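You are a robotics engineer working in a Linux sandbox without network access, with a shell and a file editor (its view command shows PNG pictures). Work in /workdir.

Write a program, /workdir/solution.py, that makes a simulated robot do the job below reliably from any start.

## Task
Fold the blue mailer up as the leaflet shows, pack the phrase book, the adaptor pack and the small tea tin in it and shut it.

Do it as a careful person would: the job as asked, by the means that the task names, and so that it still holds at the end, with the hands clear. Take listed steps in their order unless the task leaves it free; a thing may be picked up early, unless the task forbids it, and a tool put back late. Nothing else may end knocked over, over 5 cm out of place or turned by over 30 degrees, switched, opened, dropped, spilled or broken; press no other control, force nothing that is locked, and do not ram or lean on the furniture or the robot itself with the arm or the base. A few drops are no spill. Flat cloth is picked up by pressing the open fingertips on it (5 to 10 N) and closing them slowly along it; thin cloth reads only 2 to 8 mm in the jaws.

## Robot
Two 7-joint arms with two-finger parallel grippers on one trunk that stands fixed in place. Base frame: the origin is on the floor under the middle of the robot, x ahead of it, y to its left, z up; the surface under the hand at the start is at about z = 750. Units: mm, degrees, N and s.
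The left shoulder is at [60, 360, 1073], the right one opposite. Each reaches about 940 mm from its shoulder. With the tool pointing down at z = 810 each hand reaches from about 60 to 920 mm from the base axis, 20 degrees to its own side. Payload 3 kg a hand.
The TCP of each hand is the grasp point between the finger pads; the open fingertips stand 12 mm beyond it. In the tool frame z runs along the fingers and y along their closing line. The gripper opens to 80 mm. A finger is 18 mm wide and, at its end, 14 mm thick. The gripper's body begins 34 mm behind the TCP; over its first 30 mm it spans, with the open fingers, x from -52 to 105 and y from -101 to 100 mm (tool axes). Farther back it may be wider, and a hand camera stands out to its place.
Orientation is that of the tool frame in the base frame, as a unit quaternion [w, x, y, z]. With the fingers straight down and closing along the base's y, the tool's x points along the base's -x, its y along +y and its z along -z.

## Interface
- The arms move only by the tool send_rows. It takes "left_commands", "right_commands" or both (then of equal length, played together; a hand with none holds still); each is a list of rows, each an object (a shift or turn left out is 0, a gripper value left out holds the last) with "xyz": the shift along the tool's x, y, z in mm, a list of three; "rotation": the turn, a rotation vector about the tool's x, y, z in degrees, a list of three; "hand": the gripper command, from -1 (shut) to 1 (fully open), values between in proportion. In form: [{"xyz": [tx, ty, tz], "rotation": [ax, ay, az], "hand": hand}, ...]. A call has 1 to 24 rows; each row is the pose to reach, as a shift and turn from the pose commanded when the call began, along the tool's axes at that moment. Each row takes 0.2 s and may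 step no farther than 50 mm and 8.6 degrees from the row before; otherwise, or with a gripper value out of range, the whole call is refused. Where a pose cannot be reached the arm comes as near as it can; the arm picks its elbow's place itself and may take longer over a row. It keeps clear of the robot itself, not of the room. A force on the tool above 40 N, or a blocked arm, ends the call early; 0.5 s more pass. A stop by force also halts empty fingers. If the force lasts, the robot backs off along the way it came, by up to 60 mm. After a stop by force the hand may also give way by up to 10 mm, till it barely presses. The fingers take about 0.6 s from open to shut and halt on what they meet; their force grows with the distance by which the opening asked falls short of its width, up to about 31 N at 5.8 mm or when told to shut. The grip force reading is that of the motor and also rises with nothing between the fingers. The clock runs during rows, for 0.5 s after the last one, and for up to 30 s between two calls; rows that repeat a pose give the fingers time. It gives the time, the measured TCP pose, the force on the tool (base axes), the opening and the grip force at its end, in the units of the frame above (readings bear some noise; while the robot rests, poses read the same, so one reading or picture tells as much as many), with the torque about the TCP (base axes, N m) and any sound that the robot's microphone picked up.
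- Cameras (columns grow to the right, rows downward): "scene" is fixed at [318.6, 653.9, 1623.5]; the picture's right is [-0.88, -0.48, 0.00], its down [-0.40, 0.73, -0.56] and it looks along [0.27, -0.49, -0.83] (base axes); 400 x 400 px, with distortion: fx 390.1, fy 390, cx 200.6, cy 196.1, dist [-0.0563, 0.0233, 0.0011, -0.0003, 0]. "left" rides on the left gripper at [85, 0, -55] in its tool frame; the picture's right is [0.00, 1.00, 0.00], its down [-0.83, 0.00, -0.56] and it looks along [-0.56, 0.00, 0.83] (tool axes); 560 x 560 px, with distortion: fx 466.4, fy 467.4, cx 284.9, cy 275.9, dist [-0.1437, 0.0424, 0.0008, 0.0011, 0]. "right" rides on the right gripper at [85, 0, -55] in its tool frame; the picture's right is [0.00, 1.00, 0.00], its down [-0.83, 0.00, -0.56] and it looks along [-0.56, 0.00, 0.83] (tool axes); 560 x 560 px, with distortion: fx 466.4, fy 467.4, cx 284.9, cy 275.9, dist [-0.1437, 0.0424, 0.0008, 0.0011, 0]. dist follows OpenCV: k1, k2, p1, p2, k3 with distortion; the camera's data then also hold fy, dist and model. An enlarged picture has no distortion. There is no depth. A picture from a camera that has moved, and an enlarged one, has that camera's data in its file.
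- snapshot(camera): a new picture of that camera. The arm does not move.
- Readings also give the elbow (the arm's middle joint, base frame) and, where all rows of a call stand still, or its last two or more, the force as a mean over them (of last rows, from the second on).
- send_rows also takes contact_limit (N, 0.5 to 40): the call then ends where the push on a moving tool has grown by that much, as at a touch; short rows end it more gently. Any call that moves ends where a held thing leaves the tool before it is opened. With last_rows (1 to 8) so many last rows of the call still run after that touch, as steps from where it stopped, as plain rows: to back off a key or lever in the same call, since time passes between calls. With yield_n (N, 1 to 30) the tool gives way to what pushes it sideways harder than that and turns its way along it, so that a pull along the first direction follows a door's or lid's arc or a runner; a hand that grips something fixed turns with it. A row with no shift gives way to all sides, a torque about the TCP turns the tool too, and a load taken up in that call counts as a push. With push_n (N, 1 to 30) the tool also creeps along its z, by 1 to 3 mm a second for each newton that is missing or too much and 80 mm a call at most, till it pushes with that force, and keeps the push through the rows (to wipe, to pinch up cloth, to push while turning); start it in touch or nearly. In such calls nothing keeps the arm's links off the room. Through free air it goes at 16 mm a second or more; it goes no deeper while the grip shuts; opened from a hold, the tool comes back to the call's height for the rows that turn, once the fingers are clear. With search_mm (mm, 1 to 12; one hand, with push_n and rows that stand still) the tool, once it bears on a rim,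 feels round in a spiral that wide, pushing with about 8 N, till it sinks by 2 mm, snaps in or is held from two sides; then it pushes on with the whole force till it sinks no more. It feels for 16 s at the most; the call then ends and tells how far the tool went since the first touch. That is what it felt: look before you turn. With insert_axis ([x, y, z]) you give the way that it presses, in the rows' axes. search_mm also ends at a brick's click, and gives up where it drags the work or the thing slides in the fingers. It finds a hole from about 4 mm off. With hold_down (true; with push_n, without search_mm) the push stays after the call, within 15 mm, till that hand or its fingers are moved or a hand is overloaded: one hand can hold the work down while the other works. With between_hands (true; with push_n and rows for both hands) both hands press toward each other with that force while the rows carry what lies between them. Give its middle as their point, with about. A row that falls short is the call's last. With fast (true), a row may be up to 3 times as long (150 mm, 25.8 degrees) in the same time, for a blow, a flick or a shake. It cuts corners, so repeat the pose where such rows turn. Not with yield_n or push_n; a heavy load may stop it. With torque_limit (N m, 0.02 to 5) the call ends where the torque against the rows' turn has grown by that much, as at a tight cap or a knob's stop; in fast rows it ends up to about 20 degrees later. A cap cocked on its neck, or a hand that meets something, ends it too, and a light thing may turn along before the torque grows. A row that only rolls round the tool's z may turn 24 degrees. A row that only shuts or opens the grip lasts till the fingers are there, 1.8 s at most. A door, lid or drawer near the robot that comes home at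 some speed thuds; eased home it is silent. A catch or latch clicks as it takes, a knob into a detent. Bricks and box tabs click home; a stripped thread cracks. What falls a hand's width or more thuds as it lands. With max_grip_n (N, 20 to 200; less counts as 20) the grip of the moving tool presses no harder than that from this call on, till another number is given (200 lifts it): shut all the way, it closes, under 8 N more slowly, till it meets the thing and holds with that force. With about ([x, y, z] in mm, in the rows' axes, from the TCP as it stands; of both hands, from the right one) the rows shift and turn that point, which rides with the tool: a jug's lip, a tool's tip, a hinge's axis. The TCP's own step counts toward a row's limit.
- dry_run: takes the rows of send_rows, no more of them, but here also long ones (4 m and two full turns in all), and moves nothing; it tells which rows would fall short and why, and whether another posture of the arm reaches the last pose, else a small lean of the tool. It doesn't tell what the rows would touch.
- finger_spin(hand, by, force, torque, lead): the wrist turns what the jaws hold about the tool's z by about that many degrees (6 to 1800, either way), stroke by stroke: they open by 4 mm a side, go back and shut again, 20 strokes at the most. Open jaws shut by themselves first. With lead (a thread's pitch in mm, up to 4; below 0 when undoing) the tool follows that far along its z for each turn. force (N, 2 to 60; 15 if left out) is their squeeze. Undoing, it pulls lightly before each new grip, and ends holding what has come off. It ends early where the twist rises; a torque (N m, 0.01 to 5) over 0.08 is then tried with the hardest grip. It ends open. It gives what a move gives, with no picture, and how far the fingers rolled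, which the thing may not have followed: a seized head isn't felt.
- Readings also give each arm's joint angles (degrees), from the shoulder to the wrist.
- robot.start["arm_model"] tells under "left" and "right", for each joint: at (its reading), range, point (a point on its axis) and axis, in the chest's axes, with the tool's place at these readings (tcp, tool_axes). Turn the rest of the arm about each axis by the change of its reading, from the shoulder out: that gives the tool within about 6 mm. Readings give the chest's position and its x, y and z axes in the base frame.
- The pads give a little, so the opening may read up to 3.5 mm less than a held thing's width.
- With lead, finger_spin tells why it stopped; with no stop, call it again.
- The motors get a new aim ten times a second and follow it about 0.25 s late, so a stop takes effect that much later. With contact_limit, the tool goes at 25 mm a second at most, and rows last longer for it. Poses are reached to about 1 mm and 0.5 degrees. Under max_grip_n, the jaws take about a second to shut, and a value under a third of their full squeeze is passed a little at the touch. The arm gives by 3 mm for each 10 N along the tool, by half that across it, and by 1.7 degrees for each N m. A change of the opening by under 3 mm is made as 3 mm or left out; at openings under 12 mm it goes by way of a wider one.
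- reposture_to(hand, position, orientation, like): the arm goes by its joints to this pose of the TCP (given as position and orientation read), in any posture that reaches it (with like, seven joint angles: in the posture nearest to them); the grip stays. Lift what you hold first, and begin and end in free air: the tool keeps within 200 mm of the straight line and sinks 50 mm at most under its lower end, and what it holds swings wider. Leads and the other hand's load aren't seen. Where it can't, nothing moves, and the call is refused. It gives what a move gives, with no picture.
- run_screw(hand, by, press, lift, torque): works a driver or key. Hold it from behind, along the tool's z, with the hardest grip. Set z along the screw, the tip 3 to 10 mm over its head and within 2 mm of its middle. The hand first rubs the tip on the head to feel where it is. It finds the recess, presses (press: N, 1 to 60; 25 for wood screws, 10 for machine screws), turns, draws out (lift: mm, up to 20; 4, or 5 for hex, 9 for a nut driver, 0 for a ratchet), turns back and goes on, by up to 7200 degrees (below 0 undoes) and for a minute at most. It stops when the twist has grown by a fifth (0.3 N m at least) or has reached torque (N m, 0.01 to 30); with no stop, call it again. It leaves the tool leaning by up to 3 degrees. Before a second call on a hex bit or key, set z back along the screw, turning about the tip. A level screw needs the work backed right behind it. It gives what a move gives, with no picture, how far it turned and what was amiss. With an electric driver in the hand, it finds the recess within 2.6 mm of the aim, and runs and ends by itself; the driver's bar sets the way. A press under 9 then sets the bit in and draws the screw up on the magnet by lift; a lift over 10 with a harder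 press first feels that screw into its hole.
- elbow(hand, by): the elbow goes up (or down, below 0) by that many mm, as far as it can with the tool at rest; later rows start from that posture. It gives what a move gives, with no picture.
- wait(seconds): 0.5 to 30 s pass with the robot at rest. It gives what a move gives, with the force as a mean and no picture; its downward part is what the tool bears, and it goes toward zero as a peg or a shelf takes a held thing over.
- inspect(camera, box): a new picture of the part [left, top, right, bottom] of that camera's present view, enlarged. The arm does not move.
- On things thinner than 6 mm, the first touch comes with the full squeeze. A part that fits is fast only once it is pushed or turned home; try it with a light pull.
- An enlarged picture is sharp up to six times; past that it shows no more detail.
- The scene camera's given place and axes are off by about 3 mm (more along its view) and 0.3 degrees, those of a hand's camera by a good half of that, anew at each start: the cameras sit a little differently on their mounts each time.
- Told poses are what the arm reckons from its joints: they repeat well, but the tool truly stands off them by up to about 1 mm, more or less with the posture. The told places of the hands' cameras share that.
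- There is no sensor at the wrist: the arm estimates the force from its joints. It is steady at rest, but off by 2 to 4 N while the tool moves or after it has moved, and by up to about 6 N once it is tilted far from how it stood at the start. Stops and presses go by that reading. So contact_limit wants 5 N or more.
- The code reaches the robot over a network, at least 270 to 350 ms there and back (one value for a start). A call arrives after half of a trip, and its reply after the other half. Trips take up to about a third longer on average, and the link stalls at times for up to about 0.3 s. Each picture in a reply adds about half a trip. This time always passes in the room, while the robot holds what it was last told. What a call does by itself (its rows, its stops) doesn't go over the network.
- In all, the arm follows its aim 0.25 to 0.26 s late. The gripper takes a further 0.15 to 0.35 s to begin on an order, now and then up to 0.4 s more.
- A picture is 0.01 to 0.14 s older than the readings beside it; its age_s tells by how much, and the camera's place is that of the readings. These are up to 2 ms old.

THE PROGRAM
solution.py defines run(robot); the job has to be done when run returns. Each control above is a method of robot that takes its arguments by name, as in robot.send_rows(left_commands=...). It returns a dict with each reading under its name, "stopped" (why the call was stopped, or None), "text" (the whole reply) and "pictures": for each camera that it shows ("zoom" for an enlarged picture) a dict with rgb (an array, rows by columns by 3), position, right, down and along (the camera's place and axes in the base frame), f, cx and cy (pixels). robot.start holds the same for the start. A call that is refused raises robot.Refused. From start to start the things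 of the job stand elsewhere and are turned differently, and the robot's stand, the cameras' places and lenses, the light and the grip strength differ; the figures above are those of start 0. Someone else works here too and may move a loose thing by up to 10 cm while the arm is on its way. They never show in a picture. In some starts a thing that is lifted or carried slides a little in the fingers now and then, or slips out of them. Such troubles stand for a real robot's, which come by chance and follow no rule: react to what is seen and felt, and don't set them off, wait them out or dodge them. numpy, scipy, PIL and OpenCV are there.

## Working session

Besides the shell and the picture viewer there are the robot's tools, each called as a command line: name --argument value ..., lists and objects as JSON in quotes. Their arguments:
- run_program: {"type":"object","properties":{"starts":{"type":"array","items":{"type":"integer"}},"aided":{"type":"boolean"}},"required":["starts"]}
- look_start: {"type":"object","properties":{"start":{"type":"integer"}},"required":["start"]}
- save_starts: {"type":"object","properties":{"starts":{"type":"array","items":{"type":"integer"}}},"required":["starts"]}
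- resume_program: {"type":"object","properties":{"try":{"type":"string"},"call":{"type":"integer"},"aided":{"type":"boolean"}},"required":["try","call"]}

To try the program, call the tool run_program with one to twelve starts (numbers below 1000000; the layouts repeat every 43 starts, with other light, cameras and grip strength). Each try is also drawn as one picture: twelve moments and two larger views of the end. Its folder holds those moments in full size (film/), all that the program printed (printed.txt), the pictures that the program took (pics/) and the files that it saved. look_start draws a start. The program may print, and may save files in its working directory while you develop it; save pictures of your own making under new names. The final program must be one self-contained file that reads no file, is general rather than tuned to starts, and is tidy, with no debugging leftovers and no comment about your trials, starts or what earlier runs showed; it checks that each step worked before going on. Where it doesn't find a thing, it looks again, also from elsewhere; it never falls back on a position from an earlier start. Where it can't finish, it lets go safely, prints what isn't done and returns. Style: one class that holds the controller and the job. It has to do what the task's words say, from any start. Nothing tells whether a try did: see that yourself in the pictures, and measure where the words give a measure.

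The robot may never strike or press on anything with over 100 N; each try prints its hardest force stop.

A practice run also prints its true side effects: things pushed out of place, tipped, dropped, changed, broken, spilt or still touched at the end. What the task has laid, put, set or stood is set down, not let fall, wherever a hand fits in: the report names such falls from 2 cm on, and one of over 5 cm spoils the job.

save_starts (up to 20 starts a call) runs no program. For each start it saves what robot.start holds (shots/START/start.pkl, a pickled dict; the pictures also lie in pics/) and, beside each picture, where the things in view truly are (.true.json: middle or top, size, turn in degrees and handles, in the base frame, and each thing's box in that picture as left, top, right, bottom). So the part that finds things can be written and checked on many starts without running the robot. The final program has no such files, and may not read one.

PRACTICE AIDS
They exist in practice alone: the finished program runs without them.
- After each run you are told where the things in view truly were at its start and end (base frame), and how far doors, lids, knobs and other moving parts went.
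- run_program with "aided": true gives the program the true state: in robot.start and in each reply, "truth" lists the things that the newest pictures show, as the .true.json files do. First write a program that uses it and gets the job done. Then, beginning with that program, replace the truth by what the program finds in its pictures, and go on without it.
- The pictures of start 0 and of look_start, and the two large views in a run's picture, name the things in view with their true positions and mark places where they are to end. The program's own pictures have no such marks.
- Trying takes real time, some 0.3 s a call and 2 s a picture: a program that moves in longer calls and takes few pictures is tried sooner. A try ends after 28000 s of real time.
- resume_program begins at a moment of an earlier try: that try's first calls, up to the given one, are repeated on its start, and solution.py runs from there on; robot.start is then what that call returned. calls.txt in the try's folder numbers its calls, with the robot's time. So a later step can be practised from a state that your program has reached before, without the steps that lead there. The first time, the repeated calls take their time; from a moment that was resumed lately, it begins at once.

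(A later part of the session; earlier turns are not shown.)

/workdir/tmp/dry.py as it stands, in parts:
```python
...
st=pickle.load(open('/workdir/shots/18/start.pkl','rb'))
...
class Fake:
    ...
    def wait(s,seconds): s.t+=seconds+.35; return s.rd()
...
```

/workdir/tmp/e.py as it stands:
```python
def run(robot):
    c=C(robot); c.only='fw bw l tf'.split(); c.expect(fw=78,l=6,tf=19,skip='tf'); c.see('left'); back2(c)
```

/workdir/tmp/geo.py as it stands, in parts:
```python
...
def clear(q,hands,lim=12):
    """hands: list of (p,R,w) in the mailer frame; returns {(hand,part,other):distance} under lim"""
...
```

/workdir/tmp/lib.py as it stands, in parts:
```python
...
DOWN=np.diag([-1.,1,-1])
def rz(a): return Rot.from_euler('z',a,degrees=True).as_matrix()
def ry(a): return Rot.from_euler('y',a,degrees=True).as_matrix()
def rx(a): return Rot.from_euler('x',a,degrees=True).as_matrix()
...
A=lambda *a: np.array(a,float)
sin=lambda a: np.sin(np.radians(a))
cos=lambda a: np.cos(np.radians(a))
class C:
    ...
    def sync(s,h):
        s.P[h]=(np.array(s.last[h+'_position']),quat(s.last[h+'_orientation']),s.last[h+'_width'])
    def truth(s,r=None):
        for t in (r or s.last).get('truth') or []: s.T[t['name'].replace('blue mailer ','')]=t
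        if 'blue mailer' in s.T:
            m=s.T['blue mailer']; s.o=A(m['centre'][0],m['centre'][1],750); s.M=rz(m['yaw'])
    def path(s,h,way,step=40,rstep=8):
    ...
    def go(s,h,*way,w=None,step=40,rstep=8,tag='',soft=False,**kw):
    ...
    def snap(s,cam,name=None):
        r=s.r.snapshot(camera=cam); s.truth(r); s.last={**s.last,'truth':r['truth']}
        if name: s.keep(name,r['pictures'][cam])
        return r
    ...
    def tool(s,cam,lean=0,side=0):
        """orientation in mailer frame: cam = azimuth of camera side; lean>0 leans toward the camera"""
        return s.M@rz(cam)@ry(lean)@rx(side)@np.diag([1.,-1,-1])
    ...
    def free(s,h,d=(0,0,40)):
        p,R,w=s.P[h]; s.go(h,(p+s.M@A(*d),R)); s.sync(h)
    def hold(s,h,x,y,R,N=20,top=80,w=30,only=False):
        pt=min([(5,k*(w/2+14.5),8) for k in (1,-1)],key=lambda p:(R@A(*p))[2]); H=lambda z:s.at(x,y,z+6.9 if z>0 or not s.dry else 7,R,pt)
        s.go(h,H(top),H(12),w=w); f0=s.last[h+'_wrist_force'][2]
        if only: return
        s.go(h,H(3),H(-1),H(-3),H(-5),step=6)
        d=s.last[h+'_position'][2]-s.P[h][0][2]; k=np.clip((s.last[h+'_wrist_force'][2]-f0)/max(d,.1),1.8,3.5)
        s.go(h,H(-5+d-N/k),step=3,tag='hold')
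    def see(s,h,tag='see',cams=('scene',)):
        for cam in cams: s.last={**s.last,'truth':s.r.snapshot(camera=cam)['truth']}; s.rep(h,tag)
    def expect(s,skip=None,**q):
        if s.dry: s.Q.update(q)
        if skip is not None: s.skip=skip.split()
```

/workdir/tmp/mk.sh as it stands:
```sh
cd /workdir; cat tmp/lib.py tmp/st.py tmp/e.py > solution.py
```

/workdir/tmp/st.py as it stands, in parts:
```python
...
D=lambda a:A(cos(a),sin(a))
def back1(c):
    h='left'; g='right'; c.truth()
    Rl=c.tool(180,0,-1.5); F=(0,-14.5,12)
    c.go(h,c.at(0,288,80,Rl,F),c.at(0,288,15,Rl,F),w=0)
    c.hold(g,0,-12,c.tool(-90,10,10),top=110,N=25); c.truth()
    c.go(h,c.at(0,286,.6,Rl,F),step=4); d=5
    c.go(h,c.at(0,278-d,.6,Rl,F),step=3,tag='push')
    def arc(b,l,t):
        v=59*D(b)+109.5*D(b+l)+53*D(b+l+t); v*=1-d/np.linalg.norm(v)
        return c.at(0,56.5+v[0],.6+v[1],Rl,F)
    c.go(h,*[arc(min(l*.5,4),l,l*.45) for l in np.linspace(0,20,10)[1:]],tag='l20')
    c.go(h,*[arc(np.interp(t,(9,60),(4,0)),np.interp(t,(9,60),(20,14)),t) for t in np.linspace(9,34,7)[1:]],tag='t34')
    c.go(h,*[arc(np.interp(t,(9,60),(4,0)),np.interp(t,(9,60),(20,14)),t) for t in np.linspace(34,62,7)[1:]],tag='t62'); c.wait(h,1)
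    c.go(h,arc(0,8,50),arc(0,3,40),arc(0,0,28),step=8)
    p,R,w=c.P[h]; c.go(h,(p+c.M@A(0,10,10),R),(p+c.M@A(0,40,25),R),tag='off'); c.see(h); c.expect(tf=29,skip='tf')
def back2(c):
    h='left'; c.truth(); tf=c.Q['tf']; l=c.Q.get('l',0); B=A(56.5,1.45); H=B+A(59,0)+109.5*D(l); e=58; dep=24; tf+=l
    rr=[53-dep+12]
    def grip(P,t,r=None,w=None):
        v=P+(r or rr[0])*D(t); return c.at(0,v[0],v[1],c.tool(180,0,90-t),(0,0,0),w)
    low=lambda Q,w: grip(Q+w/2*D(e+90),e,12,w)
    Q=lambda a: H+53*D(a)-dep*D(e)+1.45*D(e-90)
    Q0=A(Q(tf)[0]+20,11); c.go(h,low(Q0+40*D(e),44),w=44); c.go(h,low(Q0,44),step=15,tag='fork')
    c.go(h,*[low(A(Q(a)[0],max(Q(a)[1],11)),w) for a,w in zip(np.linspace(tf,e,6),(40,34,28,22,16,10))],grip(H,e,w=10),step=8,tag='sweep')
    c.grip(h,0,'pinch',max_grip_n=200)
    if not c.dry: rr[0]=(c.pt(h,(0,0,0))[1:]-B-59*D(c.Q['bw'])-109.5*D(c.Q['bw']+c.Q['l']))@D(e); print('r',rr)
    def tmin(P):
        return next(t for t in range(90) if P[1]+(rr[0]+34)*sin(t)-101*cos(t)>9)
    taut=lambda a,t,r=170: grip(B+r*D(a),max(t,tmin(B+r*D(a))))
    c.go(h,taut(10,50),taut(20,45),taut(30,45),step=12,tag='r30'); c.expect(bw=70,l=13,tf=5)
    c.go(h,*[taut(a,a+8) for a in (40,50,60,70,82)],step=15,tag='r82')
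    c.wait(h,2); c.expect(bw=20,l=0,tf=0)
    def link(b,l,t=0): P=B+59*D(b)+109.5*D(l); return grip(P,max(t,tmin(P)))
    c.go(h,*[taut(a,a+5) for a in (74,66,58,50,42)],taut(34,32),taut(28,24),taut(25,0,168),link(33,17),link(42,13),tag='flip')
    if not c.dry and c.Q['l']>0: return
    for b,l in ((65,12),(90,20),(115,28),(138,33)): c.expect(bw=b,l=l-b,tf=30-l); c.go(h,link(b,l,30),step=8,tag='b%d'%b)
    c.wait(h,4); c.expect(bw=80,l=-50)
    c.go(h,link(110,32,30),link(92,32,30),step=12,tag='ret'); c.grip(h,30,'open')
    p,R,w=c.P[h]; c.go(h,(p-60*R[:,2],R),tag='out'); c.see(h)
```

resume_program --try "046_start18" --call 38 --aided true

```text
start 18: the program ran to its end; ended at 99 s after 7 calls; force stops 0; side effects: gift box is still touched; gift box flap is still touched; picture: runs/047_start18/film.png
truly, at the start (base frame, mm): blue mailer middle [481.0, 73.0, 751.0], turned 8.0 degrees; phrase book middle [441.0, -316.0, 762.0], turned 159.0 degrees; blue mailer inside top [480.0, 77.0, 753.0], turned 8.0 degrees; adaptor pack middle [480.0, -229.0, 763.0], turned 152.0 degrees; small tea tin middle [514.0, -154.0, 762.0], turned 156.0 degrees; gift tray middle [473.0, -245.0, 754.0], turned 156.0 degrees; blue mailer right back ear middle [583.0, 173.0, 751.0], turned to 0.0 degrees (shut 90.0, open 0.0); blue mailer back wall middle [469.0, 158.0, 751.0], turned to -0.0 degrees (shut 90.0, open 0.0); blue mailer right outer wall middle [602.0, 90.0, 751.0], turned to -0.0 degrees (shut 90.0, open 0.0); blue mailer right lid wing middle [559.0, 256.0, 751.0], turned to 0.0 degrees (shut 90.0, open 0.0); blue mailer right wall top middle [634.0, 95.0, 751.0], turned to 0.0 degrees (shut 90.0, open 0.0); blue mailer lid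 middle [457.0, 241.0, 751.0], turned to -0.0 degrees (shut 90.0, open 0.0); blue mailer right inner wall middle [666.0, 100.0, 751.0], turned to 0.0 degrees (shut 90.0, open 0.0); blue mailer right front ear middle [607.0, 6.0, 751.0], turned to -0.0 degrees (shut 90.0, open 0.0); blue mailer front wall middle [493.0, -12.0, 751.0], turned to 0.0 degrees (shut 90.0, open 0.0); leaflet middle [818.0, 230.0, 883.0], turned -90.0 degrees
truly, at the end (base frame, mm): blue mailer middle [442.0, 197.0, 752.0], turned 0.0 degrees; phrase book middle [441.0, -316.0, 762.0], turned 159.0 degrees; blue mailer inside top [442.0, 201.0, 754.0], turned 0.0 degrees; adaptor pack middle [480.0, -229.0, 763.0], turned 152.0 degrees; blue mailer tuck flap middle [442.0, 285.0, 942.0], turned to 3.1 degrees (shut 90.0, open 0.0); blue mailer front wall middle [441.0, 134.0, 780.0], turned to 78.3 degrees (shut 90.0, open 0.0); blue mailer back wall middle [442.0, 263.0, 781.0], turned to 69.5 degrees (shut 90.0, open 0.0); blue mailer lid middle [442.0, 278.0, 862.0], turned to 14.1 degrees (shut 90.0, open 0.0); blue mailer left lid wing middle [339.0, 279.0, 863.0], turned to 0.0 degrees (shut 90.0, open 0.0); blue mailer right lid wing middle [545.0, 278.0, 863.0], turned to 0.0 degrees (shut 90.0, open 0.0); blue mailer left outer wall middle [319.0, 198.0, 752.0], turned to 0.1 degrees (shut 90.0, open 0.0); blue mailer left front ear middle [326.0, 135.0, 778.0], turned to -1.2 degrees (shut 90.0, open 0.0); blue mailer right inner wall middle [628.0, 196.0, 753.0], turned to -0.0 degrees (shut 90.0, open 0.0); blue mailer left back ear middle [327.0, 264.0, 779.0], turned to 0.0 degrees (shut 90.0, open 0.0); blue mailer left wall top middle [287.0, 198.0, 752.0], turned to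 -0.0 degrees (shut 90.0, open 0.0); blue mailer left inner wall middle [255.0, 198.0, 753.0], turned to -0.0 degrees (shut 90.0, open 0.0)
truly, parts that move: blue mailer right back ear turns from 90 (shut) to 0 (open) degrees: 0 at the start, 0 to 0 on the way, 0 at the end; blue mailer back wall turns from 90 (shut) to 0 (open) degrees: -0 at the start, -0 to 69.5 on the way, 69.5 at the end; blue mailer right outer wall turns from 90 (shut) to 0 (open) degrees: -0 at the start, -0 to 0.1 on the way, 0.1 at the end; blue mailer right lid wing turns from 90 (shut) to 0 (open) degrees: 0 at the start, 0 to 0 on the way, 0 at the end; blue mailer right wall top turns from 90 (shut) to 0 (open) degrees: 0 at the start, 0 to 0 on the way, -0 at the end; blue mailer lid turns from 90 (shut) to 0 (open) degrees: -0 at the start, -0 to 26.6 on the way, 14.1 at the end; blue mailer right inner wall turns from 90 (shut) to 0 (open) degrees: 0 at the start, 0 to 0 on the way, -0 at the end; blue mailer right front ear turns from 90 (shut) to 0 (open) degrees: -0 at the start, -1.2 to -0 on the way, -1.2 at the end
see l e 0,0,0 r 0,0,0 F -0,-2,3 w0.0 g25 oF -1,-6,25 | 0,0,1 0 0 fw=78 l=6 tf=19
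fork l e -1,-0,-1 r -0,0,-0 F 1,-1,1 w44.4 g0 oF -1,-6,25 | 0,0,1 0 0 fw=78 l=6 tf=19
sweep l e -1,0,0 r -0,-0,0 F -0,-1,-0 w9.5 g1 oF -1,-6,24 | 0,1,1 0 0 bw=2 fw=78 l=11 tf=27
pinch l e -1,-3,-1 r -1,-0,-0 F -0,-6,0 w2.7 g32 oF 0,-3,23 | 0,2,1 0 0 fw=78 l=9 tf=46
r [np.float64(32.326683251569705)]
r30 l e -1,-2,-2 r 0,0,-0 F 1,-4,-7 w2.7 g32 oF 1,-1,22 | 0,1,1 0 0 bw=19 fw=78 l=17 tf=10
SHORT l e 0,0,0 r 0,0,0 F -6,2,-5 w2.7 g32 oF 1,1,25 left hand out of reach, approached as far as the arm can: row 15 (row 15: the arm would meet the other arm; short by 10.0 mm and 3.0 degrees) | 1,2,2 0 1 bw=70 fw=78 l=14 tf=3
```

```bash
cd /workdir; python3 - <<'EOF'
s=open('tmp/st.py').read()
s=s.replace("taut(a,a+8) for a in (40,50,60,70,82)","taut(a,min(a+8,66)) for a in (40,50,60,70,82)").replace("taut(a,a+5) for a in (74,66,58,50,42)],taut(34,32)","taut(a,66) for a in (74,66,58,50)],taut(42,56),taut(35,40)")
open('tmp/st.py','w').write(s)
EOF
sh tmp/mk.sh
```

```text
(no output)
```

resume_program --try "046_start18" --call 38 --aided true

```text
start 18: the program ran to its end; ended at 105 s after 9 calls; force stops 0; side effects: gift box is still touched; gift box flap is still touched; picture: runs/048_start18/film.png
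truly, at the start (base frame, mm): blue mailer middle [481.0, 73.0, 751.0], turned 8.0 degrees; phrase book middle [441.0, -316.0, 762.0], turned 159.0 degrees; blue mailer inside top [480.0, 77.0, 753.0], turned 8.0 degrees; adaptor pack middle [480.0, -229.0, 763.0], turned 152.0 degrees; small tea tin middle [514.0, -154.0, 762.0], turned 156.0 degrees; gift tray middle [473.0, -245.0, 754.0], turned 156.0 degrees; blue mailer right back ear middle [583.0, 173.0, 751.0], turned to 0.0 degrees (shut 90.0, open 0.0); blue mailer back wall middle [469.0, 158.0, 751.0], turned to -0.0 degrees (shut 90.0, open 0.0); blue mailer right outer wall middle [602.0, 90.0, 751.0], turned to -0.0 degrees (shut 90.0, open 0.0); blue mailer right lid wing middle [559.0, 256.0, 751.0], turned to 0.0 degrees (shut 90.0, open 0.0); blue mailer right wall top middle [634.0, 95.0, 751.0], turned to 0.0 degrees (shut 90.0, open 0.0); blue mailer lid middle [457.0, 241.0, 751.0], turned to -0.0 degrees (shut 90.0, open 0.0); blue mailer right inner wall middle [666.0, 100.0, 751.0], turned to 0.0 degrees (shut 90.0, open 0.0); blue mailer right front ear middle [607.0, 6.0, 751.0], turned to -0.0 degrees (shut 90.0, open 0.0); blue mailer front wall middle [493.0, -12.0, 751.0], turned to 0.0 degrees (shut 90.0, open 0.0); leaflet middle [818.0, 230.0, 883.0], turned -90.0 degrees
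truly, at the end (base frame, mm): blue mailer middle [442.0, 196.0, 751.0], turned 0.0 degrees; phrase book middle [441.0, -316.0, 762.0], turned 159.0 degrees; blue mailer inside top [442.0, 200.0, 753.0], turned 0.0 degrees; adaptor pack middle [480.0, -229.0, 763.0], turned 152.0 degrees; blue mailer tuck flap middle [442.0, 429.0, 830.0], turned to 3.4 degrees (shut 90.0, open 0.0); blue mailer front wall middle [442.0, 134.0, 780.0], turned to 78.3 degrees (shut 90.0, open 0.0); blue mailer lid middle [442.0, 357.0, 794.0], turned to 6.5 degrees (shut 90.0, open 0.0); blue mailer right outer wall middle [564.0, 196.0, 752.0], turned to 0.2 degrees (shut 90.0, open 0.0); blue mailer back wall middle [442.0, 281.0, 761.0], turned to 18.9 degrees (shut 90.0, open 0.0); blue mailer right back ear middle [557.0, 279.0, 760.0], turned to 0.0 degrees (shut 90.0, open 0.0); blue mailer right wall top middle [597.0, 196.0, 752.0], turned to -0.0 degrees (shut 90.0, open 0.0); blue mailer left lid wing middle [339.0, 359.0, 794.0], turned to 0.0 degrees (shut 90.0, open 0.0); blue mailer right lid wing middle [545.0, 358.0, 794.0], turned to 0.0 degrees (shut 90.0, open 0.0); blue mailer left outer wall middle [319.0, 197.0, 752.0], turned to 0.2 degrees (shut 90.0, open 0.0); blue mailer left front ear middle [327.0, 134.0, 778.0], turned to -1.2 degrees (shut 90.0, open 0.0); blue mailer right inner wall middle [628.0, 196.0, 752.0], turned to -0.0 degrees (shut 90.0, open 0.0)
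truly, parts that move: blue mailer right back ear turns from 90 (shut) to 0 (open) degrees: 0 at the start, 0 to 0 on the way, 0 at the end; blue mailer back wall turns from 90 (shut) to 0 (open) degrees: -0 at the start, -0 to 72.4 on the way, 18.9 at the end; blue mailer right outer wall turns from 90 (shut) to 0 (open) degrees: -0 at the start, -0 to 0.3 on the way, 0.2 at the end; blue mailer right lid wing turns from 90 (shut) to 0 (open) degrees: 0 at the start, 0 to 0 on the way, 0 at the end; blue mailer right wall top turns from 90 (shut) to 0 (open) degrees: 0 at the start, 0 to 0 on the way, -0 at the end; blue mailer lid turns from 90 (shut) to 0 (open) degrees: -0 at the start, -0 to 15.7 on the way, 6.5 at the end; blue mailer right inner wall turns from 90 (shut) to 0 (open) degrees: 0 at the start, 0 to 0 on the way, -0 at the end; blue mailer right front ear turns from 90 (shut) to 0 (open) degrees: -0 at the start, -0 to -0 on the way, -0 at the end
see l e 0,0,0 r 0,0,0 F -0,-2,3 w0.0 g25 oF -1,-6,25 | 0,0,1 0 0 fw=78 l=6 tf=19
fork l e -1,0,-0 r -0,0,-0 F 1,-2,1 w44.4 g0 oF -1,-6,24 | 0,0,1 0 0 fw=78 l=6 tf=19
sweep l e -1,-0,0 r 0,-0,-0 F -0,-1,-1 w10.5 g0 oF -1,-6,24 | 0,0,1 0 0 bw=2 fw=78 l=12 tf=23
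pinch l e -1,-3,-0 r -1,0,-0 F 1,-8,-0 w2.9 g32 oF -0,-3,22 | 0,2,1 0 0 fw=78 l=9 tf=47
r [np.float64(32.556026240697875)]
r30 l e -1,-2,-2 r 0,0,-0 F 1,-5,-6 w2.7 g32 oF 0,-1,22 | 0,1,1 0 0 bw=20 fw=78 l=16 tf=10
r82 l e -1,1,-0 r 0,-0,-0 F -0,1,-7 w2.7 g32 oF 1,0,23 | 1,2,3 0 1 bw=72 fw=78 l=14 tf=-19
wait l e -1,0,0 r 0,-0,-0 F -1,1,-6 w2.7 g32 oF 1,1,23 | 1,2,3 0 1 bw=72 fw=78 l=13 tf=-20
flip l e -1,6,2 r 0,0,-0 F -2,8,2 w2.7 g32 oF 0,-1,22 | 1,1,1 0 0 bw=19 fw=78 l=6 tf=3
```

```bash
cd /workdir
python3 - <<'EOF'
s=open('tmp/st.py').read()
s=s[:s.index('def back1')]+'''def back1(c):
    h='left'; g='right'; c.truth()
    Rl=c.tool(180,0,-1.5); F=(0,-14.5,12)
    c.go(h,c.at(0,288,80,Rl,F),c.at(0,288,15,Rl,F),w=0)
    c.hold(g,0,-33,c.tool(-90,10,10),top=110,N=26); c.truth()
    c.go(h,c.at(0,286,.6,Rl,F),step=4); d=5
    c.go(h,c.at(0,278-d,.6,Rl,F),step=3,tag='push')
    def arc(l):
        b=min(l*.5,4); t=min(l*.37,9)
        v=59*D(b)+109.5*D(b+l)+53*D(b+l+t); v*=1-d/np.linalg.norm(v)
        return c.at(0,56.5+v[0],.6+v[1],Rl,F)
    c.go(h,*[arc(b) for b in np.linspace(0,42,20)[1:]],tag='l42'); c.wait(h,1)
    c.go(h,*[arc(b) for b in (36,30,24,18)],c.at(0,310,70,Rl,F),tag='off'); c.see(h); c.expect(l=19)
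def back2(c):
    h='left'; c.truth(); B=A(56.5,1.45); R=c.tool(90,35); F=(-8.5,0,11)
    at=lambda v:c.at(0,v[0],v[1],R,F)
    c.go(h,at((310,70)),at((290,28)),w=0); c.expect(skip='tf l'); c.go(h,at((255,28)),step=10,tag='under')
    for a0,a1 in ((10,45),(50,88)): c.go(h,*[at(B+195*D(a)) for a in np.linspace(a0,a1,9)],tag='s%d'%a1); c.expect(bw=64,l=35)
    wall=lambda b,r=49:at(B+r*D(b)+1.45*D(b-90))
    c.go(h,at((92,120)),wall(68),step=15,tag='down')
    for a0,a1 in ((72,100),(105,120),(124,138)): c.expect(bw=a1,l=98-a1); c.go(h,*[wall(b) for b in np.linspace(a0,a1,5)],tag='b%d'%a1)
    c.wait(h,4); c.expect(bw=78,l=-15)
    c.go(h,*[wall(b) for b in (125,110,95,80)],at((110,45)),at((200,45)),step=20,tag='ret'); c.see(h)
'''
open('tmp/st.py','w').write(s)
EOF
cat > tmp/e.py <<'EOF'
def run(robot):
    c=C(robot); c.only='fw bw l tf'.split(); c.expect(fw=78); c.snap('scene'); back1(c); back2(c)
EOF
sh tmp/mk.sh; python3 tmp/dry.py 2>&1 | cut -c1-200
```

```text
down: l.mid+/bw:5@11 l.mid-/bw:5@11
ret: l.body/bw:7@0 l.body/llw:-20@1 l.body/rlw:-20@1 l.mid+/bw:-2@1 l.mid-/bw:-2@1 l.up+/bw:-1@1 l.up-/bw:-1@1
time 50
```

resume_program --try "044_start18" --call 25 --aided true

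```text
start 18: the program ran to its end; ended at 107 s after 22 calls; force stops 0; side effects: gift box is still touched; gift box lid is still touched; picture: runs/049_start18/film.png
truly, at the start (base frame, mm): blue mailer middle [481.0, 73.0, 751.0], turned 8.0 degrees; phrase book middle [441.0, -316.0, 762.0], turned 159.0 degrees; blue mailer inside top [480.0, 77.0, 753.0], turned 8.0 degrees; adaptor pack middle [480.0, -229.0, 763.0], turned 152.0 degrees; small tea tin middle [514.0, -154.0, 762.0], turned 156.0 degrees; gift tray middle [473.0, -245.0, 754.0], turned 156.0 degrees; blue mailer right back ear middle [583.0, 173.0, 751.0], turned to 0.0 degrees (shut 90.0, open 0.0); blue mailer back wall middle [469.0, 158.0, 751.0], turned to -0.0 degrees (shut 90.0, open 0.0); blue mailer right outer wall middle [602.0, 90.0, 751.0], turned to -0.0 degrees (shut 90.0, open 0.0); blue mailer right lid wing middle [559.0, 256.0, 751.0], turned to 0.0 degrees (shut 90.0, open 0.0); blue mailer right wall top middle [634.0, 95.0, 751.0], turned to 0.0 degrees (shut 90.0, open 0.0); blue mailer lid middle [457.0, 241.0, 751.0], turned to -0.0 degrees (shut 90.0, open 0.0); blue mailer right inner wall middle [666.0, 100.0, 751.0], turned to 0.0 degrees (shut 90.0, open 0.0); blue mailer right front ear middle [607.0, 6.0, 751.0], turned to -0.0 degrees (shut 90.0, open 0.0); blue mailer front wall middle [493.0, -12.0, 751.0], turned to 0.0 degrees (shut 90.0, open 0.0); leaflet middle [818.0, 230.0, 883.0], turned -90.0 degrees
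truly, at the end (base frame, mm): blue mailer middle [441.0, 194.0, 751.0], turned -1.0 degrees; blue mailer inside top [442.0, 198.0, 753.0], turned -1.0 degrees; blue mailer front wall middle [441.0, 131.0, 780.0], turned to 78.3 degrees (shut 90.0, open 0.0); blue mailer lid middle [443.0, 360.0, 768.0], turned to 17.8 degrees (shut 90.0, open 0.0); blue mailer right front ear middle [556.0, 130.0, 778.0], turned to -1.2 degrees (shut 90.0, open 0.0); blue mailer right outer wall middle [564.0, 192.0, 752.0], turned to 0.0 degrees (shut 90.0, open 0.0); blue mailer left lid wing middle [340.0, 362.0, 769.0], turned to 0.0 degrees (shut 90.0, open 0.0); blue mailer back wall middle [442.0, 279.0, 751.0], turned to -0.0 degrees (shut 90.0, open 0.0); blue mailer right wall top middle [596.0, 192.0, 752.0], turned to -0.0 degrees (shut 90.0, open 0.0); blue mailer right back ear middle [557.0, 277.0, 752.0], turned to 0.0 degrees (shut 90.0, open 0.0); blue mailer left front ear middle [326.0, 132.0, 778.0], turned to -1.2 degrees (shut 90.0, open 0.0); blue mailer left outer wall middle [319.0, 195.0, 752.0], turned to 0.0 degrees (shut 90.0, open 0.0); blue mailer right inner wall middle [628.0, 192.0, 752.0], turned to -0.0 degrees (shut 90.0, open 0.0); blue mailer left back ear middle [327.0, 279.0, 752.0], turned to 0.0 degrees (shut 90.0, open 0.0); blue mailer left wall top middle [287.0, 195.0, 752.0], turned to -0.0 degrees (shut 90.0, open 0.0); blue mailer left inner wall middle [255.0, 195.0, 752.0], turned to -0.0 degrees (shut 90.0, open 0.0)
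truly, parts that move: blue mailer right back ear turns from 90 (shut) to 0 (open) degrees: 0 at the start, 0 to 0 on the way, 0 at the end; blue mailer back wall turns from 90 (shut) to 0 (open) degrees: -0 at the start, -0 to 13.4 on the way, -0 at the end; blue mailer right outer wall turns from 90 (shut) to 0 (open) degrees: -0 at the start, -0 to -0 on the way, 0 at the end; blue mailer right lid wing turns from 90 (shut) to 0 (open) degrees: 0 at the start, 0 to 0 on the way, 0 at the end; blue mailer right wall top turns from 90 (shut) to 0 (open) degrees: 0 at the start, 0 to 0 on the way, -0 at the end; blue mailer lid turns from 90 (shut) to 0 (open) degrees: -0 at the start, -0 to 43.8 on the way, 17.8 at the end; blue mailer right inner wall turns from 90 (shut) to 0 (open) degrees: 0 at the start, 0 to 0 on the way, -0 at the end; blue mailer right front ear turns from 90 (shut) to 0 (open) degrees: -0 at the start, -1.2 to -0 on the way, -1.2 at the end
hold r e 1,1,14 r -0,0,0 F -2,-10,26 w29.9 g0 oF -2,0,3 | 0,1,1 0 0 fw=78
push l e -0,1,0 r 0,-0,-0 F -2,2,2 w0.0 g25 oF -2,-9,26 | 0,0,1 0 0 fw=78
l42 l e -0,1,1 r 0,0,-0 F -2,4,4 w0.0 g24 oF -1,-8,25 | 0,0,1 0 0 bw=3 fw=78 l=44 tf=8
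wait l e -0,1,1 r 0,0,-0 F -2,4,5 w0.0 g25 oF -1,-9,26 | 0,0,1 0 0 bw=3 fw=78 l=44 tf=8
off l e -0,-0,0 r -0,0,-0 F -1,0,4 w0.0 g25 oF -1,-9,26 | 0,0,1 -1 0 fw=78 l=19
see l e -0,-0,0 r -0,0,-0 F -1,0,4 w0.0 g25 oF -1,-9,26 | 0,0,1 -1 0 fw=78 l=19
under l e 0,-1,0 r -0,-0,-0 F 1,-1,0 w0.0 g25 oF -1,-8,26 | 0,0,1 -1 0 fw=78 l=19
s45 l e -1,-0,0 r -0,-0,-0 F 0,1,-2 w0.0 g25 oF -0,-7,25 | 0,0,1 -1 0 bw=13 fw=78 l=44 tf=2
s88 l e -1,-1,0 r 0,-0,-0 F -2,0,-0 w0.0 g25 oF -0,-7,25 | 0,0,1 -1 0 fw=78 l=25
down l e -1,-1,-0 r -0,-0,-0 F 1,-1,-1 w0.0 g25 oF -0,-7,25 | 0,0,1 -1 0 fw=78 l=22
b100 l e -1,-1,0 r -0,-0,-0 F 2,-0,0 w0.0 g25 oF -0,-7,25 | -0,1,1 -1 0 fw=78 l=22
b120 l e -0,-0,0 r -0,-0,-0 F 1,-1,0 w0.0 g25 oF -0,-7,25 | -0,1,1 -1 0 fw=78 l=22
b138 l e -1,-0,0 r -0,-0,-0 F -0,-0,1 w0.0 g25 oF -0,-6,25 | -0,1,1 -1 0 fw=78 l=22
wait l e -1,-0,0 r -0,-0,-0 F -0,-0,1 w0.0 g25 oF -0,-6,25 | -0,1,1 -1 0 fw=78 l=22
ret l e 0,-1,0 r -0,-0,-0 F -0,-0,-1 w0.0 g25 oF -0,-7,25 | -0,1,1 -1 0 fw=78 l=18
see l e 0,-1,0 r -0,-0,-0 F -0,-0,-1 w0.0 g25 oF -0,-7,25 | -0,1,1 -1 0 fw=78 l=18
```

```bash
cd /workdir
python3 - <<'EOF'
s=open('tmp/st.py').read()
s=s.replace("c.hold(g,0,-33,c.tool(-90,10,10),top=110,N=26)","c.hold(g,0,-5,c.tool(-90,10,10),top=110,N=22)")
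s=s[:s.index('def back2')]+'''def back2(c):
    h='left'; c.truth(); l=c.Q['l']; B=A(56.5,1.45); c.expect(skip='tf')
    def grip(P,t,r=40,w=None):
        v=P+r*D(t); return c.at(0,v[0],v[1],c.tool(180,0,90-t),(0,0,0),w)
    P=B+59*D(0)+109.5*D(l); E=P+53*D(l+1); e=45
    c.go(h,grip(E,e,45),w=36); c.go(h,grip(E+4*D(e+90),e,-14),step=15,tag='fork')
    c.grip(h,0,'pinch',max_grip_n=200)
    taut=lambda a,t: grip(B+168*D(a),t)
    c.go(h,taut(14,45),taut(30,30),taut(45,32),step=12,tag='r45'); c.expect(bw=70,l=22,tf=-35)
    c.go(h,taut(55,38),taut(65,45),taut(75,52),taut(87,58),step=15,tag='r87'); c.wait(h,2); c.expect(bw=37,l=20,tf=-10)
    c.go(h,taut(75,52),taut(65,48),taut(55,45),step=20,tag='ret'); c.grip(h,24,'open')
    p,R,w=c.P[h]; c.go(h,(p-50*R[:,2],R),tag='out'); c.see(h)
def back3(c):
    h='left'; g='right'; c.truth(); B=A(56.5,1.45); R=c.tool(90,35); F=(-8.5,0,11); c.expect(skip='tf l llw rlw')
    at=lambda v:c.at(0,v[0],v[1],R,F)
    wall=lambda b:at(B+59*D(b)+1.45*D(b-90)-10*D(max(b,55)))
    c.go(h,at((300,150)),at((270,35)),w=0)
    c.hold(g,0,-5,c.tool(-90,10,10),top=12,only=True); c.hold(g,0,-33,c.tool(-90,10,10),top=12,N=24); c.truth()
    b0=c.Q['bw']; c.go(h,at((125,26)),wall(b0-2),step=15,tag='under')
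    for a0,a1 in ((b0,70),(75,100),(105,120),(124,138)): c.expect(bw=a1,l=98-a1); c.go(h,*[wall(b) for b in np.linspace(a0,a1,6)],tag='b%d'%a1)
    c.wait(h,4); c.expect(bw=78,l=-15)
    c.go(h,*[wall(b) for b in (125,110,95,80)],at((110,45)),at((200,45)),step=20,tag='ret'); c.see(h)
'''
open('tmp/st.py','w').write(s)
EOF
cat > tmp/e.py <<'EOF'
def run(robot):
    c=C(robot); c.only='fw bw l tf'.split(); c.expect(fw=78); c.snap('scene'); back1(c); back2(c); back3(c)
EOF
sh tmp/mk.sh; python3 tmp/dry.py 2>&1 | cut -c1-200
```

```text
fork: l.body/table:1@3
pinch: l.body/table:1@0
under: l.cam/table:7@11 l.mid+/bw:5@11 l.mid-/bw:5@11
b70: l.mid+/bw:7@5 l.mid-/bw:7@5
ret: l.body/bw:7@0 l.mid+/bw:-2@1 l.mid-/bw:-2@1 l.up+/bw:-1@1 l.up-/bw:-1@1
time 69
```

resume_program --try "044_start18" --call 25 --aided true

```text
start 18: the program ran to its end; ended at 128 s after 34 calls; force stops 0; side effects: gift box is still touched; picture: runs/050_start18/film.png
truly, at the start (base frame, mm): blue mailer middle [481.0, 73.0, 751.0], turned 8.0 degrees; phrase book middle [441.0, -316.0, 762.0], turned 159.0 degrees; blue mailer inside top [480.0, 77.0, 753.0], turned 8.0 degrees; adaptor pack middle [480.0, -229.0, 763.0], turned 152.0 degrees; small tea tin middle [514.0, -154.0, 762.0], turned 156.0 degrees; gift tray middle [473.0, -245.0, 754.0], turned 156.0 degrees; blue mailer right back ear middle [583.0, 173.0, 751.0], turned to 0.0 degrees (shut 90.0, open 0.0); blue mailer back wall middle [469.0, 158.0, 751.0], turned to -0.0 degrees (shut 90.0, open 0.0); blue mailer right outer wall middle [602.0, 90.0, 751.0], turned to -0.0 degrees (shut 90.0, open 0.0); blue mailer right lid wing middle [559.0, 256.0, 751.0], turned to 0.0 degrees (shut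 90.0, open 0.0); blue mailer right wall top middle [634.0, 95.0, 751.0], turned to 0.0 degrees (shut 90.0, open 0.0); blue mailer lid middle [457.0, 241.0, 751.0], turned to -0.0 degrees (shut 90.0, open 0.0); blue mailer right inner wall middle [666.0, 100.0, 751.0], turned to 0.0 degrees (shut 90.0, open 0.0); blue mailer right front ear middle [607.0, 6.0, 751.0], turned to -0.0 degrees (shut 90.0, open 0.0); blue mailer front wall middle [493.0, -12.0, 751.0], turned to 0.0 degrees (shut 90.0, open 0.0); leaflet middle [818.0, 230.0, 883.0], turned -90.0 degrees
truly, at the end (base frame, mm): blue mailer middle [441.0, 195.0, 751.0], turned -1.0 degrees; blue mailer inside top [441.0, 199.0, 753.0], turned -1.0 degrees; blue mailer front wall middle [441.0, 132.0, 780.0], turned to 78.3 degrees (shut 90.0, open 0.0); blue mailer right front ear middle [555.0, 131.0, 778.0], turned to -1.2 degrees (shut 90.0, open 0.0); blue mailer back wall middle [442.0, 260.0, 779.0], turned to 71.5 degrees (shut 90.0, open 0.0); blue mailer right outer wall middle [564.0, 193.0, 752.0], turned to 0.1 degrees (shut 90.0, open 0.0); blue mailer lid middle [443.0, 298.0, 853.0], turned to -12.7 degrees (shut 90.0, open 0.0); blue mailer right wall top middle [596.0, 193.0, 752.0], turned to -0.0 degrees (shut 90.0, open 0.0); blue mailer tuck flap middle [443.0, 345.0, 918.0], turned to -14.4 degrees (shut 90.0, open 0.0); blue mailer left front ear middle [326.0, 133.0, 778.0], turned to -1.2 degrees (shut 90.0, open 0.0); blue mailer left outer wall middle [319.0, 196.0, 752.0], turned to 0.0 degrees (shut 90.0, open 0.0); blue mailer right lid wing middle [546.0, 297.0, 854.0], turned to 0.0 degrees (shut 90.0, open 0.0); blue mailer left lid wing middle [339.0, 300.0, 854.0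], turned to 0.0 degrees (shut 90.0, open 0.0); blue mailer right inner wall middle [628.0, 192.0, 752.0], turned to -0.0 degrees (shut 90.0, open 0.0); blue mailer left back ear middle [327.0, 261.0, 778.0], turned to 0.0 degrees (shut 90.0, open 0.0); blue mailer left wall top middle [287.0, 197.0, 752.0], turned to -0.0 degrees (shut 90.0, open 0.0)
truly, parts that move: blue mailer right back ear turns from 90 (shut) to 0 (open) degrees: 0 at the start, 0 to 0 on the way, 0 at the end; blue mailer back wall turns from 90 (shut) to 0 (open) degrees: -0 at the start, -0 to 131.9 on the way, 71.5 at the end; blue mailer right outer wall turns from 90 (shut) to 0 (open) degrees: -0 at the start, -0 to 0.1 on the way, 0.1 at the end; blue mailer right lid wing turns from 90 (shut) to 0 (open) degrees: 0 at the start, 0 to 0 on the way, 0 at the end; blue mailer right wall top turns from 90 (shut) to 0 (open) degrees: 0 at the start, 0 to 0 on the way, -0 at the end; blue mailer lid turns from 90 (shut) to 0 (open) degrees: -0 at the start, -38.6 to 45 on the way, -12.7 at the end; blue mailer right inner wall turns from 90 (shut) to 0 (open) degrees: 0 at the start, 0 to 0 on the way, -0 at the end; blue mailer right front ear turns from 90 (shut) to 0 (open) degrees: -0 at the start, -1.2 to -0 on the way, -1.2 at the end
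hold r e 1,1,11 r 0,1,0 F -1,-7,21 w29.9 g0 oF -2,0,2 | 0,1,1 0 0 fw=78
push l e -0,2,0 r 0,-0,0 F -1,5,4 w0.0 g25 oF -0,-6,20 | 0,0,1 0 0 fw=78
l42 l e -0,1,1 r 0,-0,0 F -2,4,5 w0.0 g25 oF -0,-7,21 | 0,0,1 0 0 bw=2 fw=78 l=45 tf=8
wait l e -0,1,1 r 0,-0,-0 F -2,4,5 w0.0 g25 oF -0,-7,21 | 0,0,1 0 0 bw=2 fw=78 l=45 tf=8
off l e -0,-1,1 r -0,0,-0 F -1,-1,4 w0.0 g25 oF 0,-5,22 | 0,0,1 0 0 fw=78 l=20
see l e -0,-1,1 r -0,0,-0 F -1,-1,4 w0.0 g25 oF 0,-5,22 | 0,0,1 0 0 fw=78 l=20
fork l e 0,-0,-0 r -0,-0,-0 F -0,-2,1 w36.0 g0 oF 1,-4,20 | 1,0,1 0 0 fw=78 l=20
pinch l e -0,-3,1 r -1,-0,-0 F 1,-6,2 w2.9 g32 oF 1,-4,20 | 1,1,1 0 0 fw=78 l=12 tf=31
r45 l e 0,-1,-0 r 1,-0,-1 F -1,-1,-9 w2.9 g32 oF 2,1,20 | 1,3,2 -1 0 bw=30 fw=78 l=23 tf=-19
r87 l e -1,1,0 r 1,-0,-0 F -3,2,-8 w2.9 g32 oF 3,2,19 | 1,3,2 -1 1 bw=75 fw=78 l=18 tf=-33
wait l e -1,0,0 r 1,-0,-0 F -2,2,-8 w2.9 g32 oF 2,1,20 | 1,3,2 -1 1 bw=75 fw=78 l=17 tf=-33
ret l e -0,-2,1 r -0,0,-0 F 1,-3,-5 w2.7 g32 oF 2,0,20 | 1,3,1 -1 0 bw=46 fw=78 l=16 tf=-17
open l e 0,-0,0 r -0,-0,-0 F -1,-0,-1 w23.8 g0 oF 3,1,19 | 1,3,1 -1 0 bw=41 fw=78 l=18 tf=-15
out l e 0,-0,1 r -0,-0,-0 F -0,-2,-1 w23.8 g0 oF 3,1,19 | 1,3,1 -1 0 bw=36 fw=78 l=19 tf=-14
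see l e 0,-0,1 r -0,-0,-0 F -0,-2,-1 w23.8 g0 oF 3,1,19 | 1,3,1 -1 0 bw=36 fw=78 l=19 tf=-14
hold r e -0,1,12 r -0,0,0 F -1,-8,24 w29.8 g0 | -1,-1,1 -1 0 bw=36 fw=78 l=19 tf=-14
under l e -0,-0,0 r -0,-0,-0 F 1,-2,-1 w0.0 g25 oF -1,-7,23 | 0,0,1 -1 0 bw=56 fw=78 l=25 tf=-14
b70 l e -1,0,-0 r 0,-0,-0 F -2,1,-2 w0.0 g25 oF -1,-8,23 | 0,0,1 -1 0 bw=70 fw=78 l=26 tf=-14
b100 l e -1,1,1 r 0,-0,-0 F -1,4,-0 w0.0 g25 oF -1,-7,23 | 0,0,1 -1 0 bw=100 fw=78 l=18 tf=-14
b120 l e -0,2,2 r 0,-0,-0 F 1,5,4 w0.0 g25 oF -1,-8,23 | 0,0,1 -1 0 bw=118 fw=78 l=-9 tf=-14
b138 l e -0,5,5 r -0,-0,0 F -2,11,16 w0.0 g25 oF -1,-9,23 | 0,0,1 -1 0 bw=131 fw=78 l=-36 tf=-14
wait l e 0,4,4 r -0,-0,-0 F -1,10,14 w0.0 g25 oF -1,-9,23 | 0,0,1 -1 0 bw=132 fw=78 l=-39 tf=-14
ret l e -0,-1,1 r 0,-0,-0 F 1,-2,0 w0.0 g25 oF -1,-8,24 | 0,0,1 -1 0 bw=72 fw=78 l=-13 tf=-14
see l e -0,-1,1 r 0,-0,-0 F 1,-2,0 w0.0 g25 oF -1,-8,24 | 0,0,1 -1 0 bw=72 fw=78 l=-13 tf=-14
```

```bash
cd /workdir
cat >> tmp/st.py <<'EOF'
def clamp(c,g,x,b=88,N=4):
    """pinch the front wall at x, stand it at b, bear down"""
    c.truth(); f=c.Q['fw']; s=np.sign(x); c.expect(skip='fw')
    def P(a,r=46,dz=0): return c.at(x,-56.5-r*cos(a),1.45+r*sin(a)+dz,c.tool(90-90*s,0,s*(90-a)),(0,0,0))
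    c.go(g,P(f,130),w=30); c.go(g,P(f),step=20); c.grip(g,0,'clamp',max_grip_n=200)
    c.cl=lambda dz=0:P(b,46,dz); c.go(g,c.cl(),step=3); c.expect(fw=b)
def turn(c,g,X,Y,yaw):
    o0=c.o.copy(); y0=np.degrees(np.arctan2(c.M[1,0],c.M[0,0])); way=[]
    for f in np.linspace(0,1,17)[1:]:
        c.o=o0+(A(X,Y,750)-o0)*f; c.M=rz(y0+(yaw-y0)*f); way.append(c.cl(.5))
    if c.dry: c.T.clear(); sk=c.skip; c.skip=list(c.Q)+'floor tf l bw fw'.split()+[a+b for a in 'lr' for b in 'fe be ow wt iw lw'.split()]
    c.go(g,*way,tag='turn')
    if c.dry: c.skip=sk
    c.go(g,c.cl(-4),step=2,tag='bear')
def ear(c,h,s,k,top=134):
    c.truth(); nm='lr'[s>0]+'fb'[k>0]+'e'; b=c.Q['bw' if k>0 else 'fw']; c.expect(skip='fw')
    ur=A(0,k*cos(b),sin(b)); n=A(0,-k*sin(b),cos(b)); X=A(s,0,0)
    def P(e,up=0):
        R=c.tool(-90,np.interp(e,(0,70),(22,0)) if k>0 else 0,-s*np.interp(e,(0,90),(15,0)) if k>0 else 0)
        ue=X*cos(e)+n*sin(e); ne=n*cos(e)-X*sin(e); v=(c.M.T@R).T@ne
        p=A(s*90,k*56.5,1.45)+28*ur+38*ue-ne*(1.45+np.abs(v)@A(8,14.5,4))+A(0,0,up)
        return c.at(*p,R,(0,0,8))
    e0=-22 if k>0 else -16
    c.go(h,P(e0,90) if k<0 else (P(e0)[0]+c.M@A(s*70,0,50),P(e0)[1]),w=0); c.go(h,P(e0),step=20,tag='by'); c.expect(skip='fw '+nm)
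    c.go(h,*[P(e) for e in np.linspace(e0,top,17)[1:]],tag=nm); c.wait(h,2.5,''); c.expect(**{nm:78})
    c.go(h,*[P(e) for e in np.linspace(top,65,6)[1:]],P(65,70),tag='rel'); c.expect(skip='fw')
def side1(c,h,s):
    c.truth(); R=c.tool(-90,0,-s*1.5); F=(0,s*14.5,12); n='lr'[s>0]; c.expect(skip='fw '+n+'iw')
    c.go(h,c.at(s*225,0,70,R,F),c.at(s*225,0,15,R,F),w=0); c.go(h,c.at(s*223,0,.6,R,F),step=4); d=4
    c.go(h,c.at(s*(215-d),0,.6,R,F),step=3,tag='push')
    def arc(p):
        b=min(p*.4,8); v=59*D(b)+7*D(b+p/2)+56*D(b+p); v*=1-d/np.linalg.norm(v)
        return c.at(s*(93+v[0]),0,.6+v[1],R,F)
    c.go(h,*[arc(p) for p in np.linspace(0,30,9)[1:]],tag='p30'); c.go(h,*[arc(p) for p in np.linspace(30,70,9)[1:]],tag='p70'); c.wait(h,1,'')
    c.go(h,arc(55),arc(40),arc(25),c.at(s*240,0,45,R,F),tag='off'); c.expect(**{n+'wt':10,n+'iw':10})
def side2(c,h,s):
    c.truth(); n='lr'[s>0]; q=lambda k:c.Q.get(n+k,0); c.expect(skip='fw '+' '.join(n+k for k in ('ow','wt','iw')))
    def I(v,t,w): return c.at(s*v[0],0,v[1],c.tool(-90,0,-s*t),(0,s*(w/2+14.5),12),w)
    def O(v,t,w): return c.at(s*v[0],0,v[1],c.tool(-90,0,-s*t),(0,-s*w/2,12),w)
    def P(b,p,t,w,r=44):
        K=A(93,1.45)+59*D(b)+7*D(b+p/2); v=K+56*D(b+p)+1.45*D(b+p-90)-(56-r)*D(max(b+p,90-t)); v[1]=max(v[1],3+(29+w)*sin(t))
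        return I(v,t,w)
    b0,p0=q('ow'),q('wt')+q('iw'); a=P(b0,p0,15,0)
    c.go(h,(a[0]+c.M@A(s*14,0,15),a[1],0),(a[0]+c.M@A(s*14,0,0),a[1],0),a,step=10,tag='under')
    c.go(h,*[P(b,np.interp(b,(b0,40),(p0,45)),15,0) for b in np.linspace(b0,50,8)[1:]],tag='o50')
    c.go(h,*[P(b,45,15,w) for b,w in zip(np.linspace(50,90,7)[1:],(0,10,20,30,40,45))],tag='o90')
    c.go(h,*[P(90,p,15,45,40) for p in (55,65,75,85)],tag='p85')
    c.go(h,O((99,48),15,38),O((96,42),15,34),step=5,tag='over')
    c.go(h,O((95,30),10,30),O((95,21),5,26),step=5,tag='down')
    c.go(h,O((95,20),0,18),O((95,20),0,12),step=5,tag='close'); c.go(h,c.at(s*89.7,0,20,c.tool(-90)),w=0); c.grip(h,0,'click',n=3)
    c.grip(h,24,'open'); c.go(h,c.at(s*89.7,0,100,c.tool(-90)),tag='up'); c.expect(skip='fw',**{n+'ow':90,n+'wt':90,n+'iw':90})
def park(c,h):
    p,R,w=c.P[h]; sg=1 if h=='left' else -1
    c.go(h,(A(p[0],p[1],max(p[2],900)),R),(A(400,c.o[1]+sg*260,930),DOWN))
EOF
cat > tmp/e.py <<'EOF'
def run(robot):
    c=C(robot); c.expect(fw=78,bw=72,l=-13,tf=-14); c.see('left')
    if c.dry: c.go('right',c.at(0,-33,90,c.tool(-90)),tag='x'); c.go('left',c.at(0,200,45,c.tool(90,35)),tag='x')
    c.sync('right'); c.free('right',(0,0,90)); park(c,'right')
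    c.go('left',c.at(0,290,45,c.tool(90,35)),c.at(0,280,250,c.tool(135)),c.at(-40,-60,250,c.tool(180)))
    clamp(c,'left',-40); turn(c,'left',440,200,-90); c.see('left')
    c.only='fw bw l rfe rbe row rwt riw'.split()
    ear(c,'right',1,-1); ear(c,'right',1,1); side1(c,'right',1); side2(c,'right',1)
EOF
sh tmp/mk.sh; python3 tmp/dry.py "draw=('by','rbe','click')" "view=dict(az=-20,el=25)" 2>&1 | cut -c1-250; tail -1 runs/050_start18/calls.txt
```

```text
x: l.cam/o.wrist:-9@11
x: l.block/tf:-9@9 l.body/l:3@8 l.body/o.wrist:-19@2 l.body/tf:-20@8 l.cam/o.wrist:-12@0 l.cam/tf:-4@6 l.mid+/tf:-4@6 l.mid-/l:-3@8 l.mid-/o.wrist:-2@3 l.tip-/o.wrist:-4@3 l.up+/tf:-2@6 l.up-/l:-5@8 l.up-/o.wrist:-7@3 l.up-/tf:-6@8 l.wrist/o.wrist:1@
clamp: l.body/o.body:-19@2 l.body/o.mid+:-1@3 l.body/o.tip+:6@3 l.body/o.up+:-6@3 l.wrist/o.body:-2@3
rfe: arms:124@15 l.block/o.body:2@9 l.body/o.body:-4@15 l.up+/o.body:6@15 l.wrist/o.body:5@13
rel: l.block/o.body:1@3 l.body/o.body:7@0 l.wrist/o.body:5@1
by: r.block/rlw:-11@4 r.body/l:-2@4 r.body/rbe:6@4 r.body/rlw:-6@4 r.mid+/rbe:-2@3 r.mid-/rbe:4@3 r.up+/rbe:-7@4 r.up+/rlw:2@4 r.up-/rbe:-2@4
rbe: l.body/o.body:-3@15 r.block/rlw:-8@0 r.body/l:6@0 r.body/rlw:0@0
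rel: l.body/o.body:7@0 r.block/rlw:2@4
p85: l.wrist/o.body:3@2
over: l.wrist/o.body:2@1
down: l.body/o.body:7@5 l.wrist/o.body:1@3 r.mid-/rbe:4@5 r.mid-/rfe:-4@5 r.up-/rbe:6@5 r.up-/rfe:0@5
close: l.body/o.body:6@0 r.mid-/rbe:4@0 r.mid-/rfe:-4@0 r.up-/rbe:6@0 r.up-/rfe:-0@0
click: r.mid-/rbe:4@0 r.mid-/rfe:-4@0 r.up-/rbe:6@0 r.up-/rfe:-0@0
open: r.mid-/rbe:4@0 r.mid-/rfe:-1@0 r.up-/rbe:6@0 r.up-/rfe:0@0
up: l.wrist/o.body:1@0
time 85
59 128.0 s snapshot
```

```bash
cd /workdir; cat > tmp/q.py <<'EOF'
import sys; sys.path.insert(0,'tmp')
import numpy as np, geo
exec(open('tmp/lib.py').read().split('class C')[0])
def tool(cam,lean,side): return rz(cam)@ry(lean)@rx(side)@np.diag([1.,-1,-1])
for e in (-25,-10,10,35,60,90,134):
    res=[]
    for cam in (-90,-105,-120,-75):
      for lean in (0,10,20):
        for tilt in (0,10,20,28):
            m=99
            for b,l in ((72,-13),(78,-8),(70,-20)):
                R=tool(cam,lean,-tilt); ur=A(0,cos(b),sin(b)); n=A(0,-sin(b),cos(b)); X=A(1,0,0)
                ue=X*cos(e)+n*sin(e); ne=n*cos(e)-X*sin(e); v=R.T@ne
                p=A(90,56.5,1.45)+28*ur+44*ue-ne*(1.45+np.abs(v)@A(8,14.5,4))-R@A(0,0,8)
                d=geo.clear(dict(fw=88,bw=b,l=l,rbe=max(e,0),rfe=78),[(p,R,0)],30)
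                for k,x in d.items():
                    if k[2]=='rbe' and (e>=0): continue
                    if x<m: m,w=x,k[1:]
            res.append((round(m),cam,lean,tilt,w))
    print(e,sorted(res)[::-1][:4])
EOF
python3 tmp/q.py
```

```text
-25 [(-8, -75, 20, 28, ('body', 'rlw')), (-9, -75, 20, 20, ('body', 'rlw')), (-11, -90, 20, 28, ('body', 'rlw')), (-14, -90, 20, 20, ('body', 'rlw'))]
-10 [(-3, -75, 20, 28, ('up+', 'rbe')), (-5, -75, 20, 20, ('up+', 'rbe')), (-5, -90, 20, 28, ('mid+', 'rbe')), (-5, -90, 20, 20, ('mid+', 'rbe'))]
10 [(9, -90, 20, 28, ('body', 'table')), (7, -105, 20, 28, ('body', 'rlw')), (6, -90, 20, 20, ('block', 'rlw')), (5, -75, 20, 28, ('block', 'rlw'))]
35 [(15, -105, 20, 28, ('body', 'table')), (15, -105, 10, 28, ('body', 'rlw')), (14, -90, 20, 28, ('block', 'rlw')), (14, -90, 10, 28, ('block', 'rlw'))]
60 [(20, -105, 10, 28, ('tip-', 'row')), (19, -90, 20, 28, ('body', 'table')), (19, -90, 20, 20, ('block', 'rlw')), (19, -105, 20, 28, ('body', 'table'))]
90 [(15, -105, 10, 28, ('tip+', 'rfe')), (15, -105, 10, 20, ('tip+', 'rfe')), (15, -105, 10, 10, ('tip+', 'rfe')), (15, -105, 10, 0, ('tip-', 'rfe'))]
134 [(16, -75, 10, 0, ('block', 'l')), (16, -90, 10, 0, ('mid-', 'rfe')), (15, -90, 10, 10, ('mid-', 'rfe')), (15, -105, 10, 0, ('mid-', 'rfe'))]
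```

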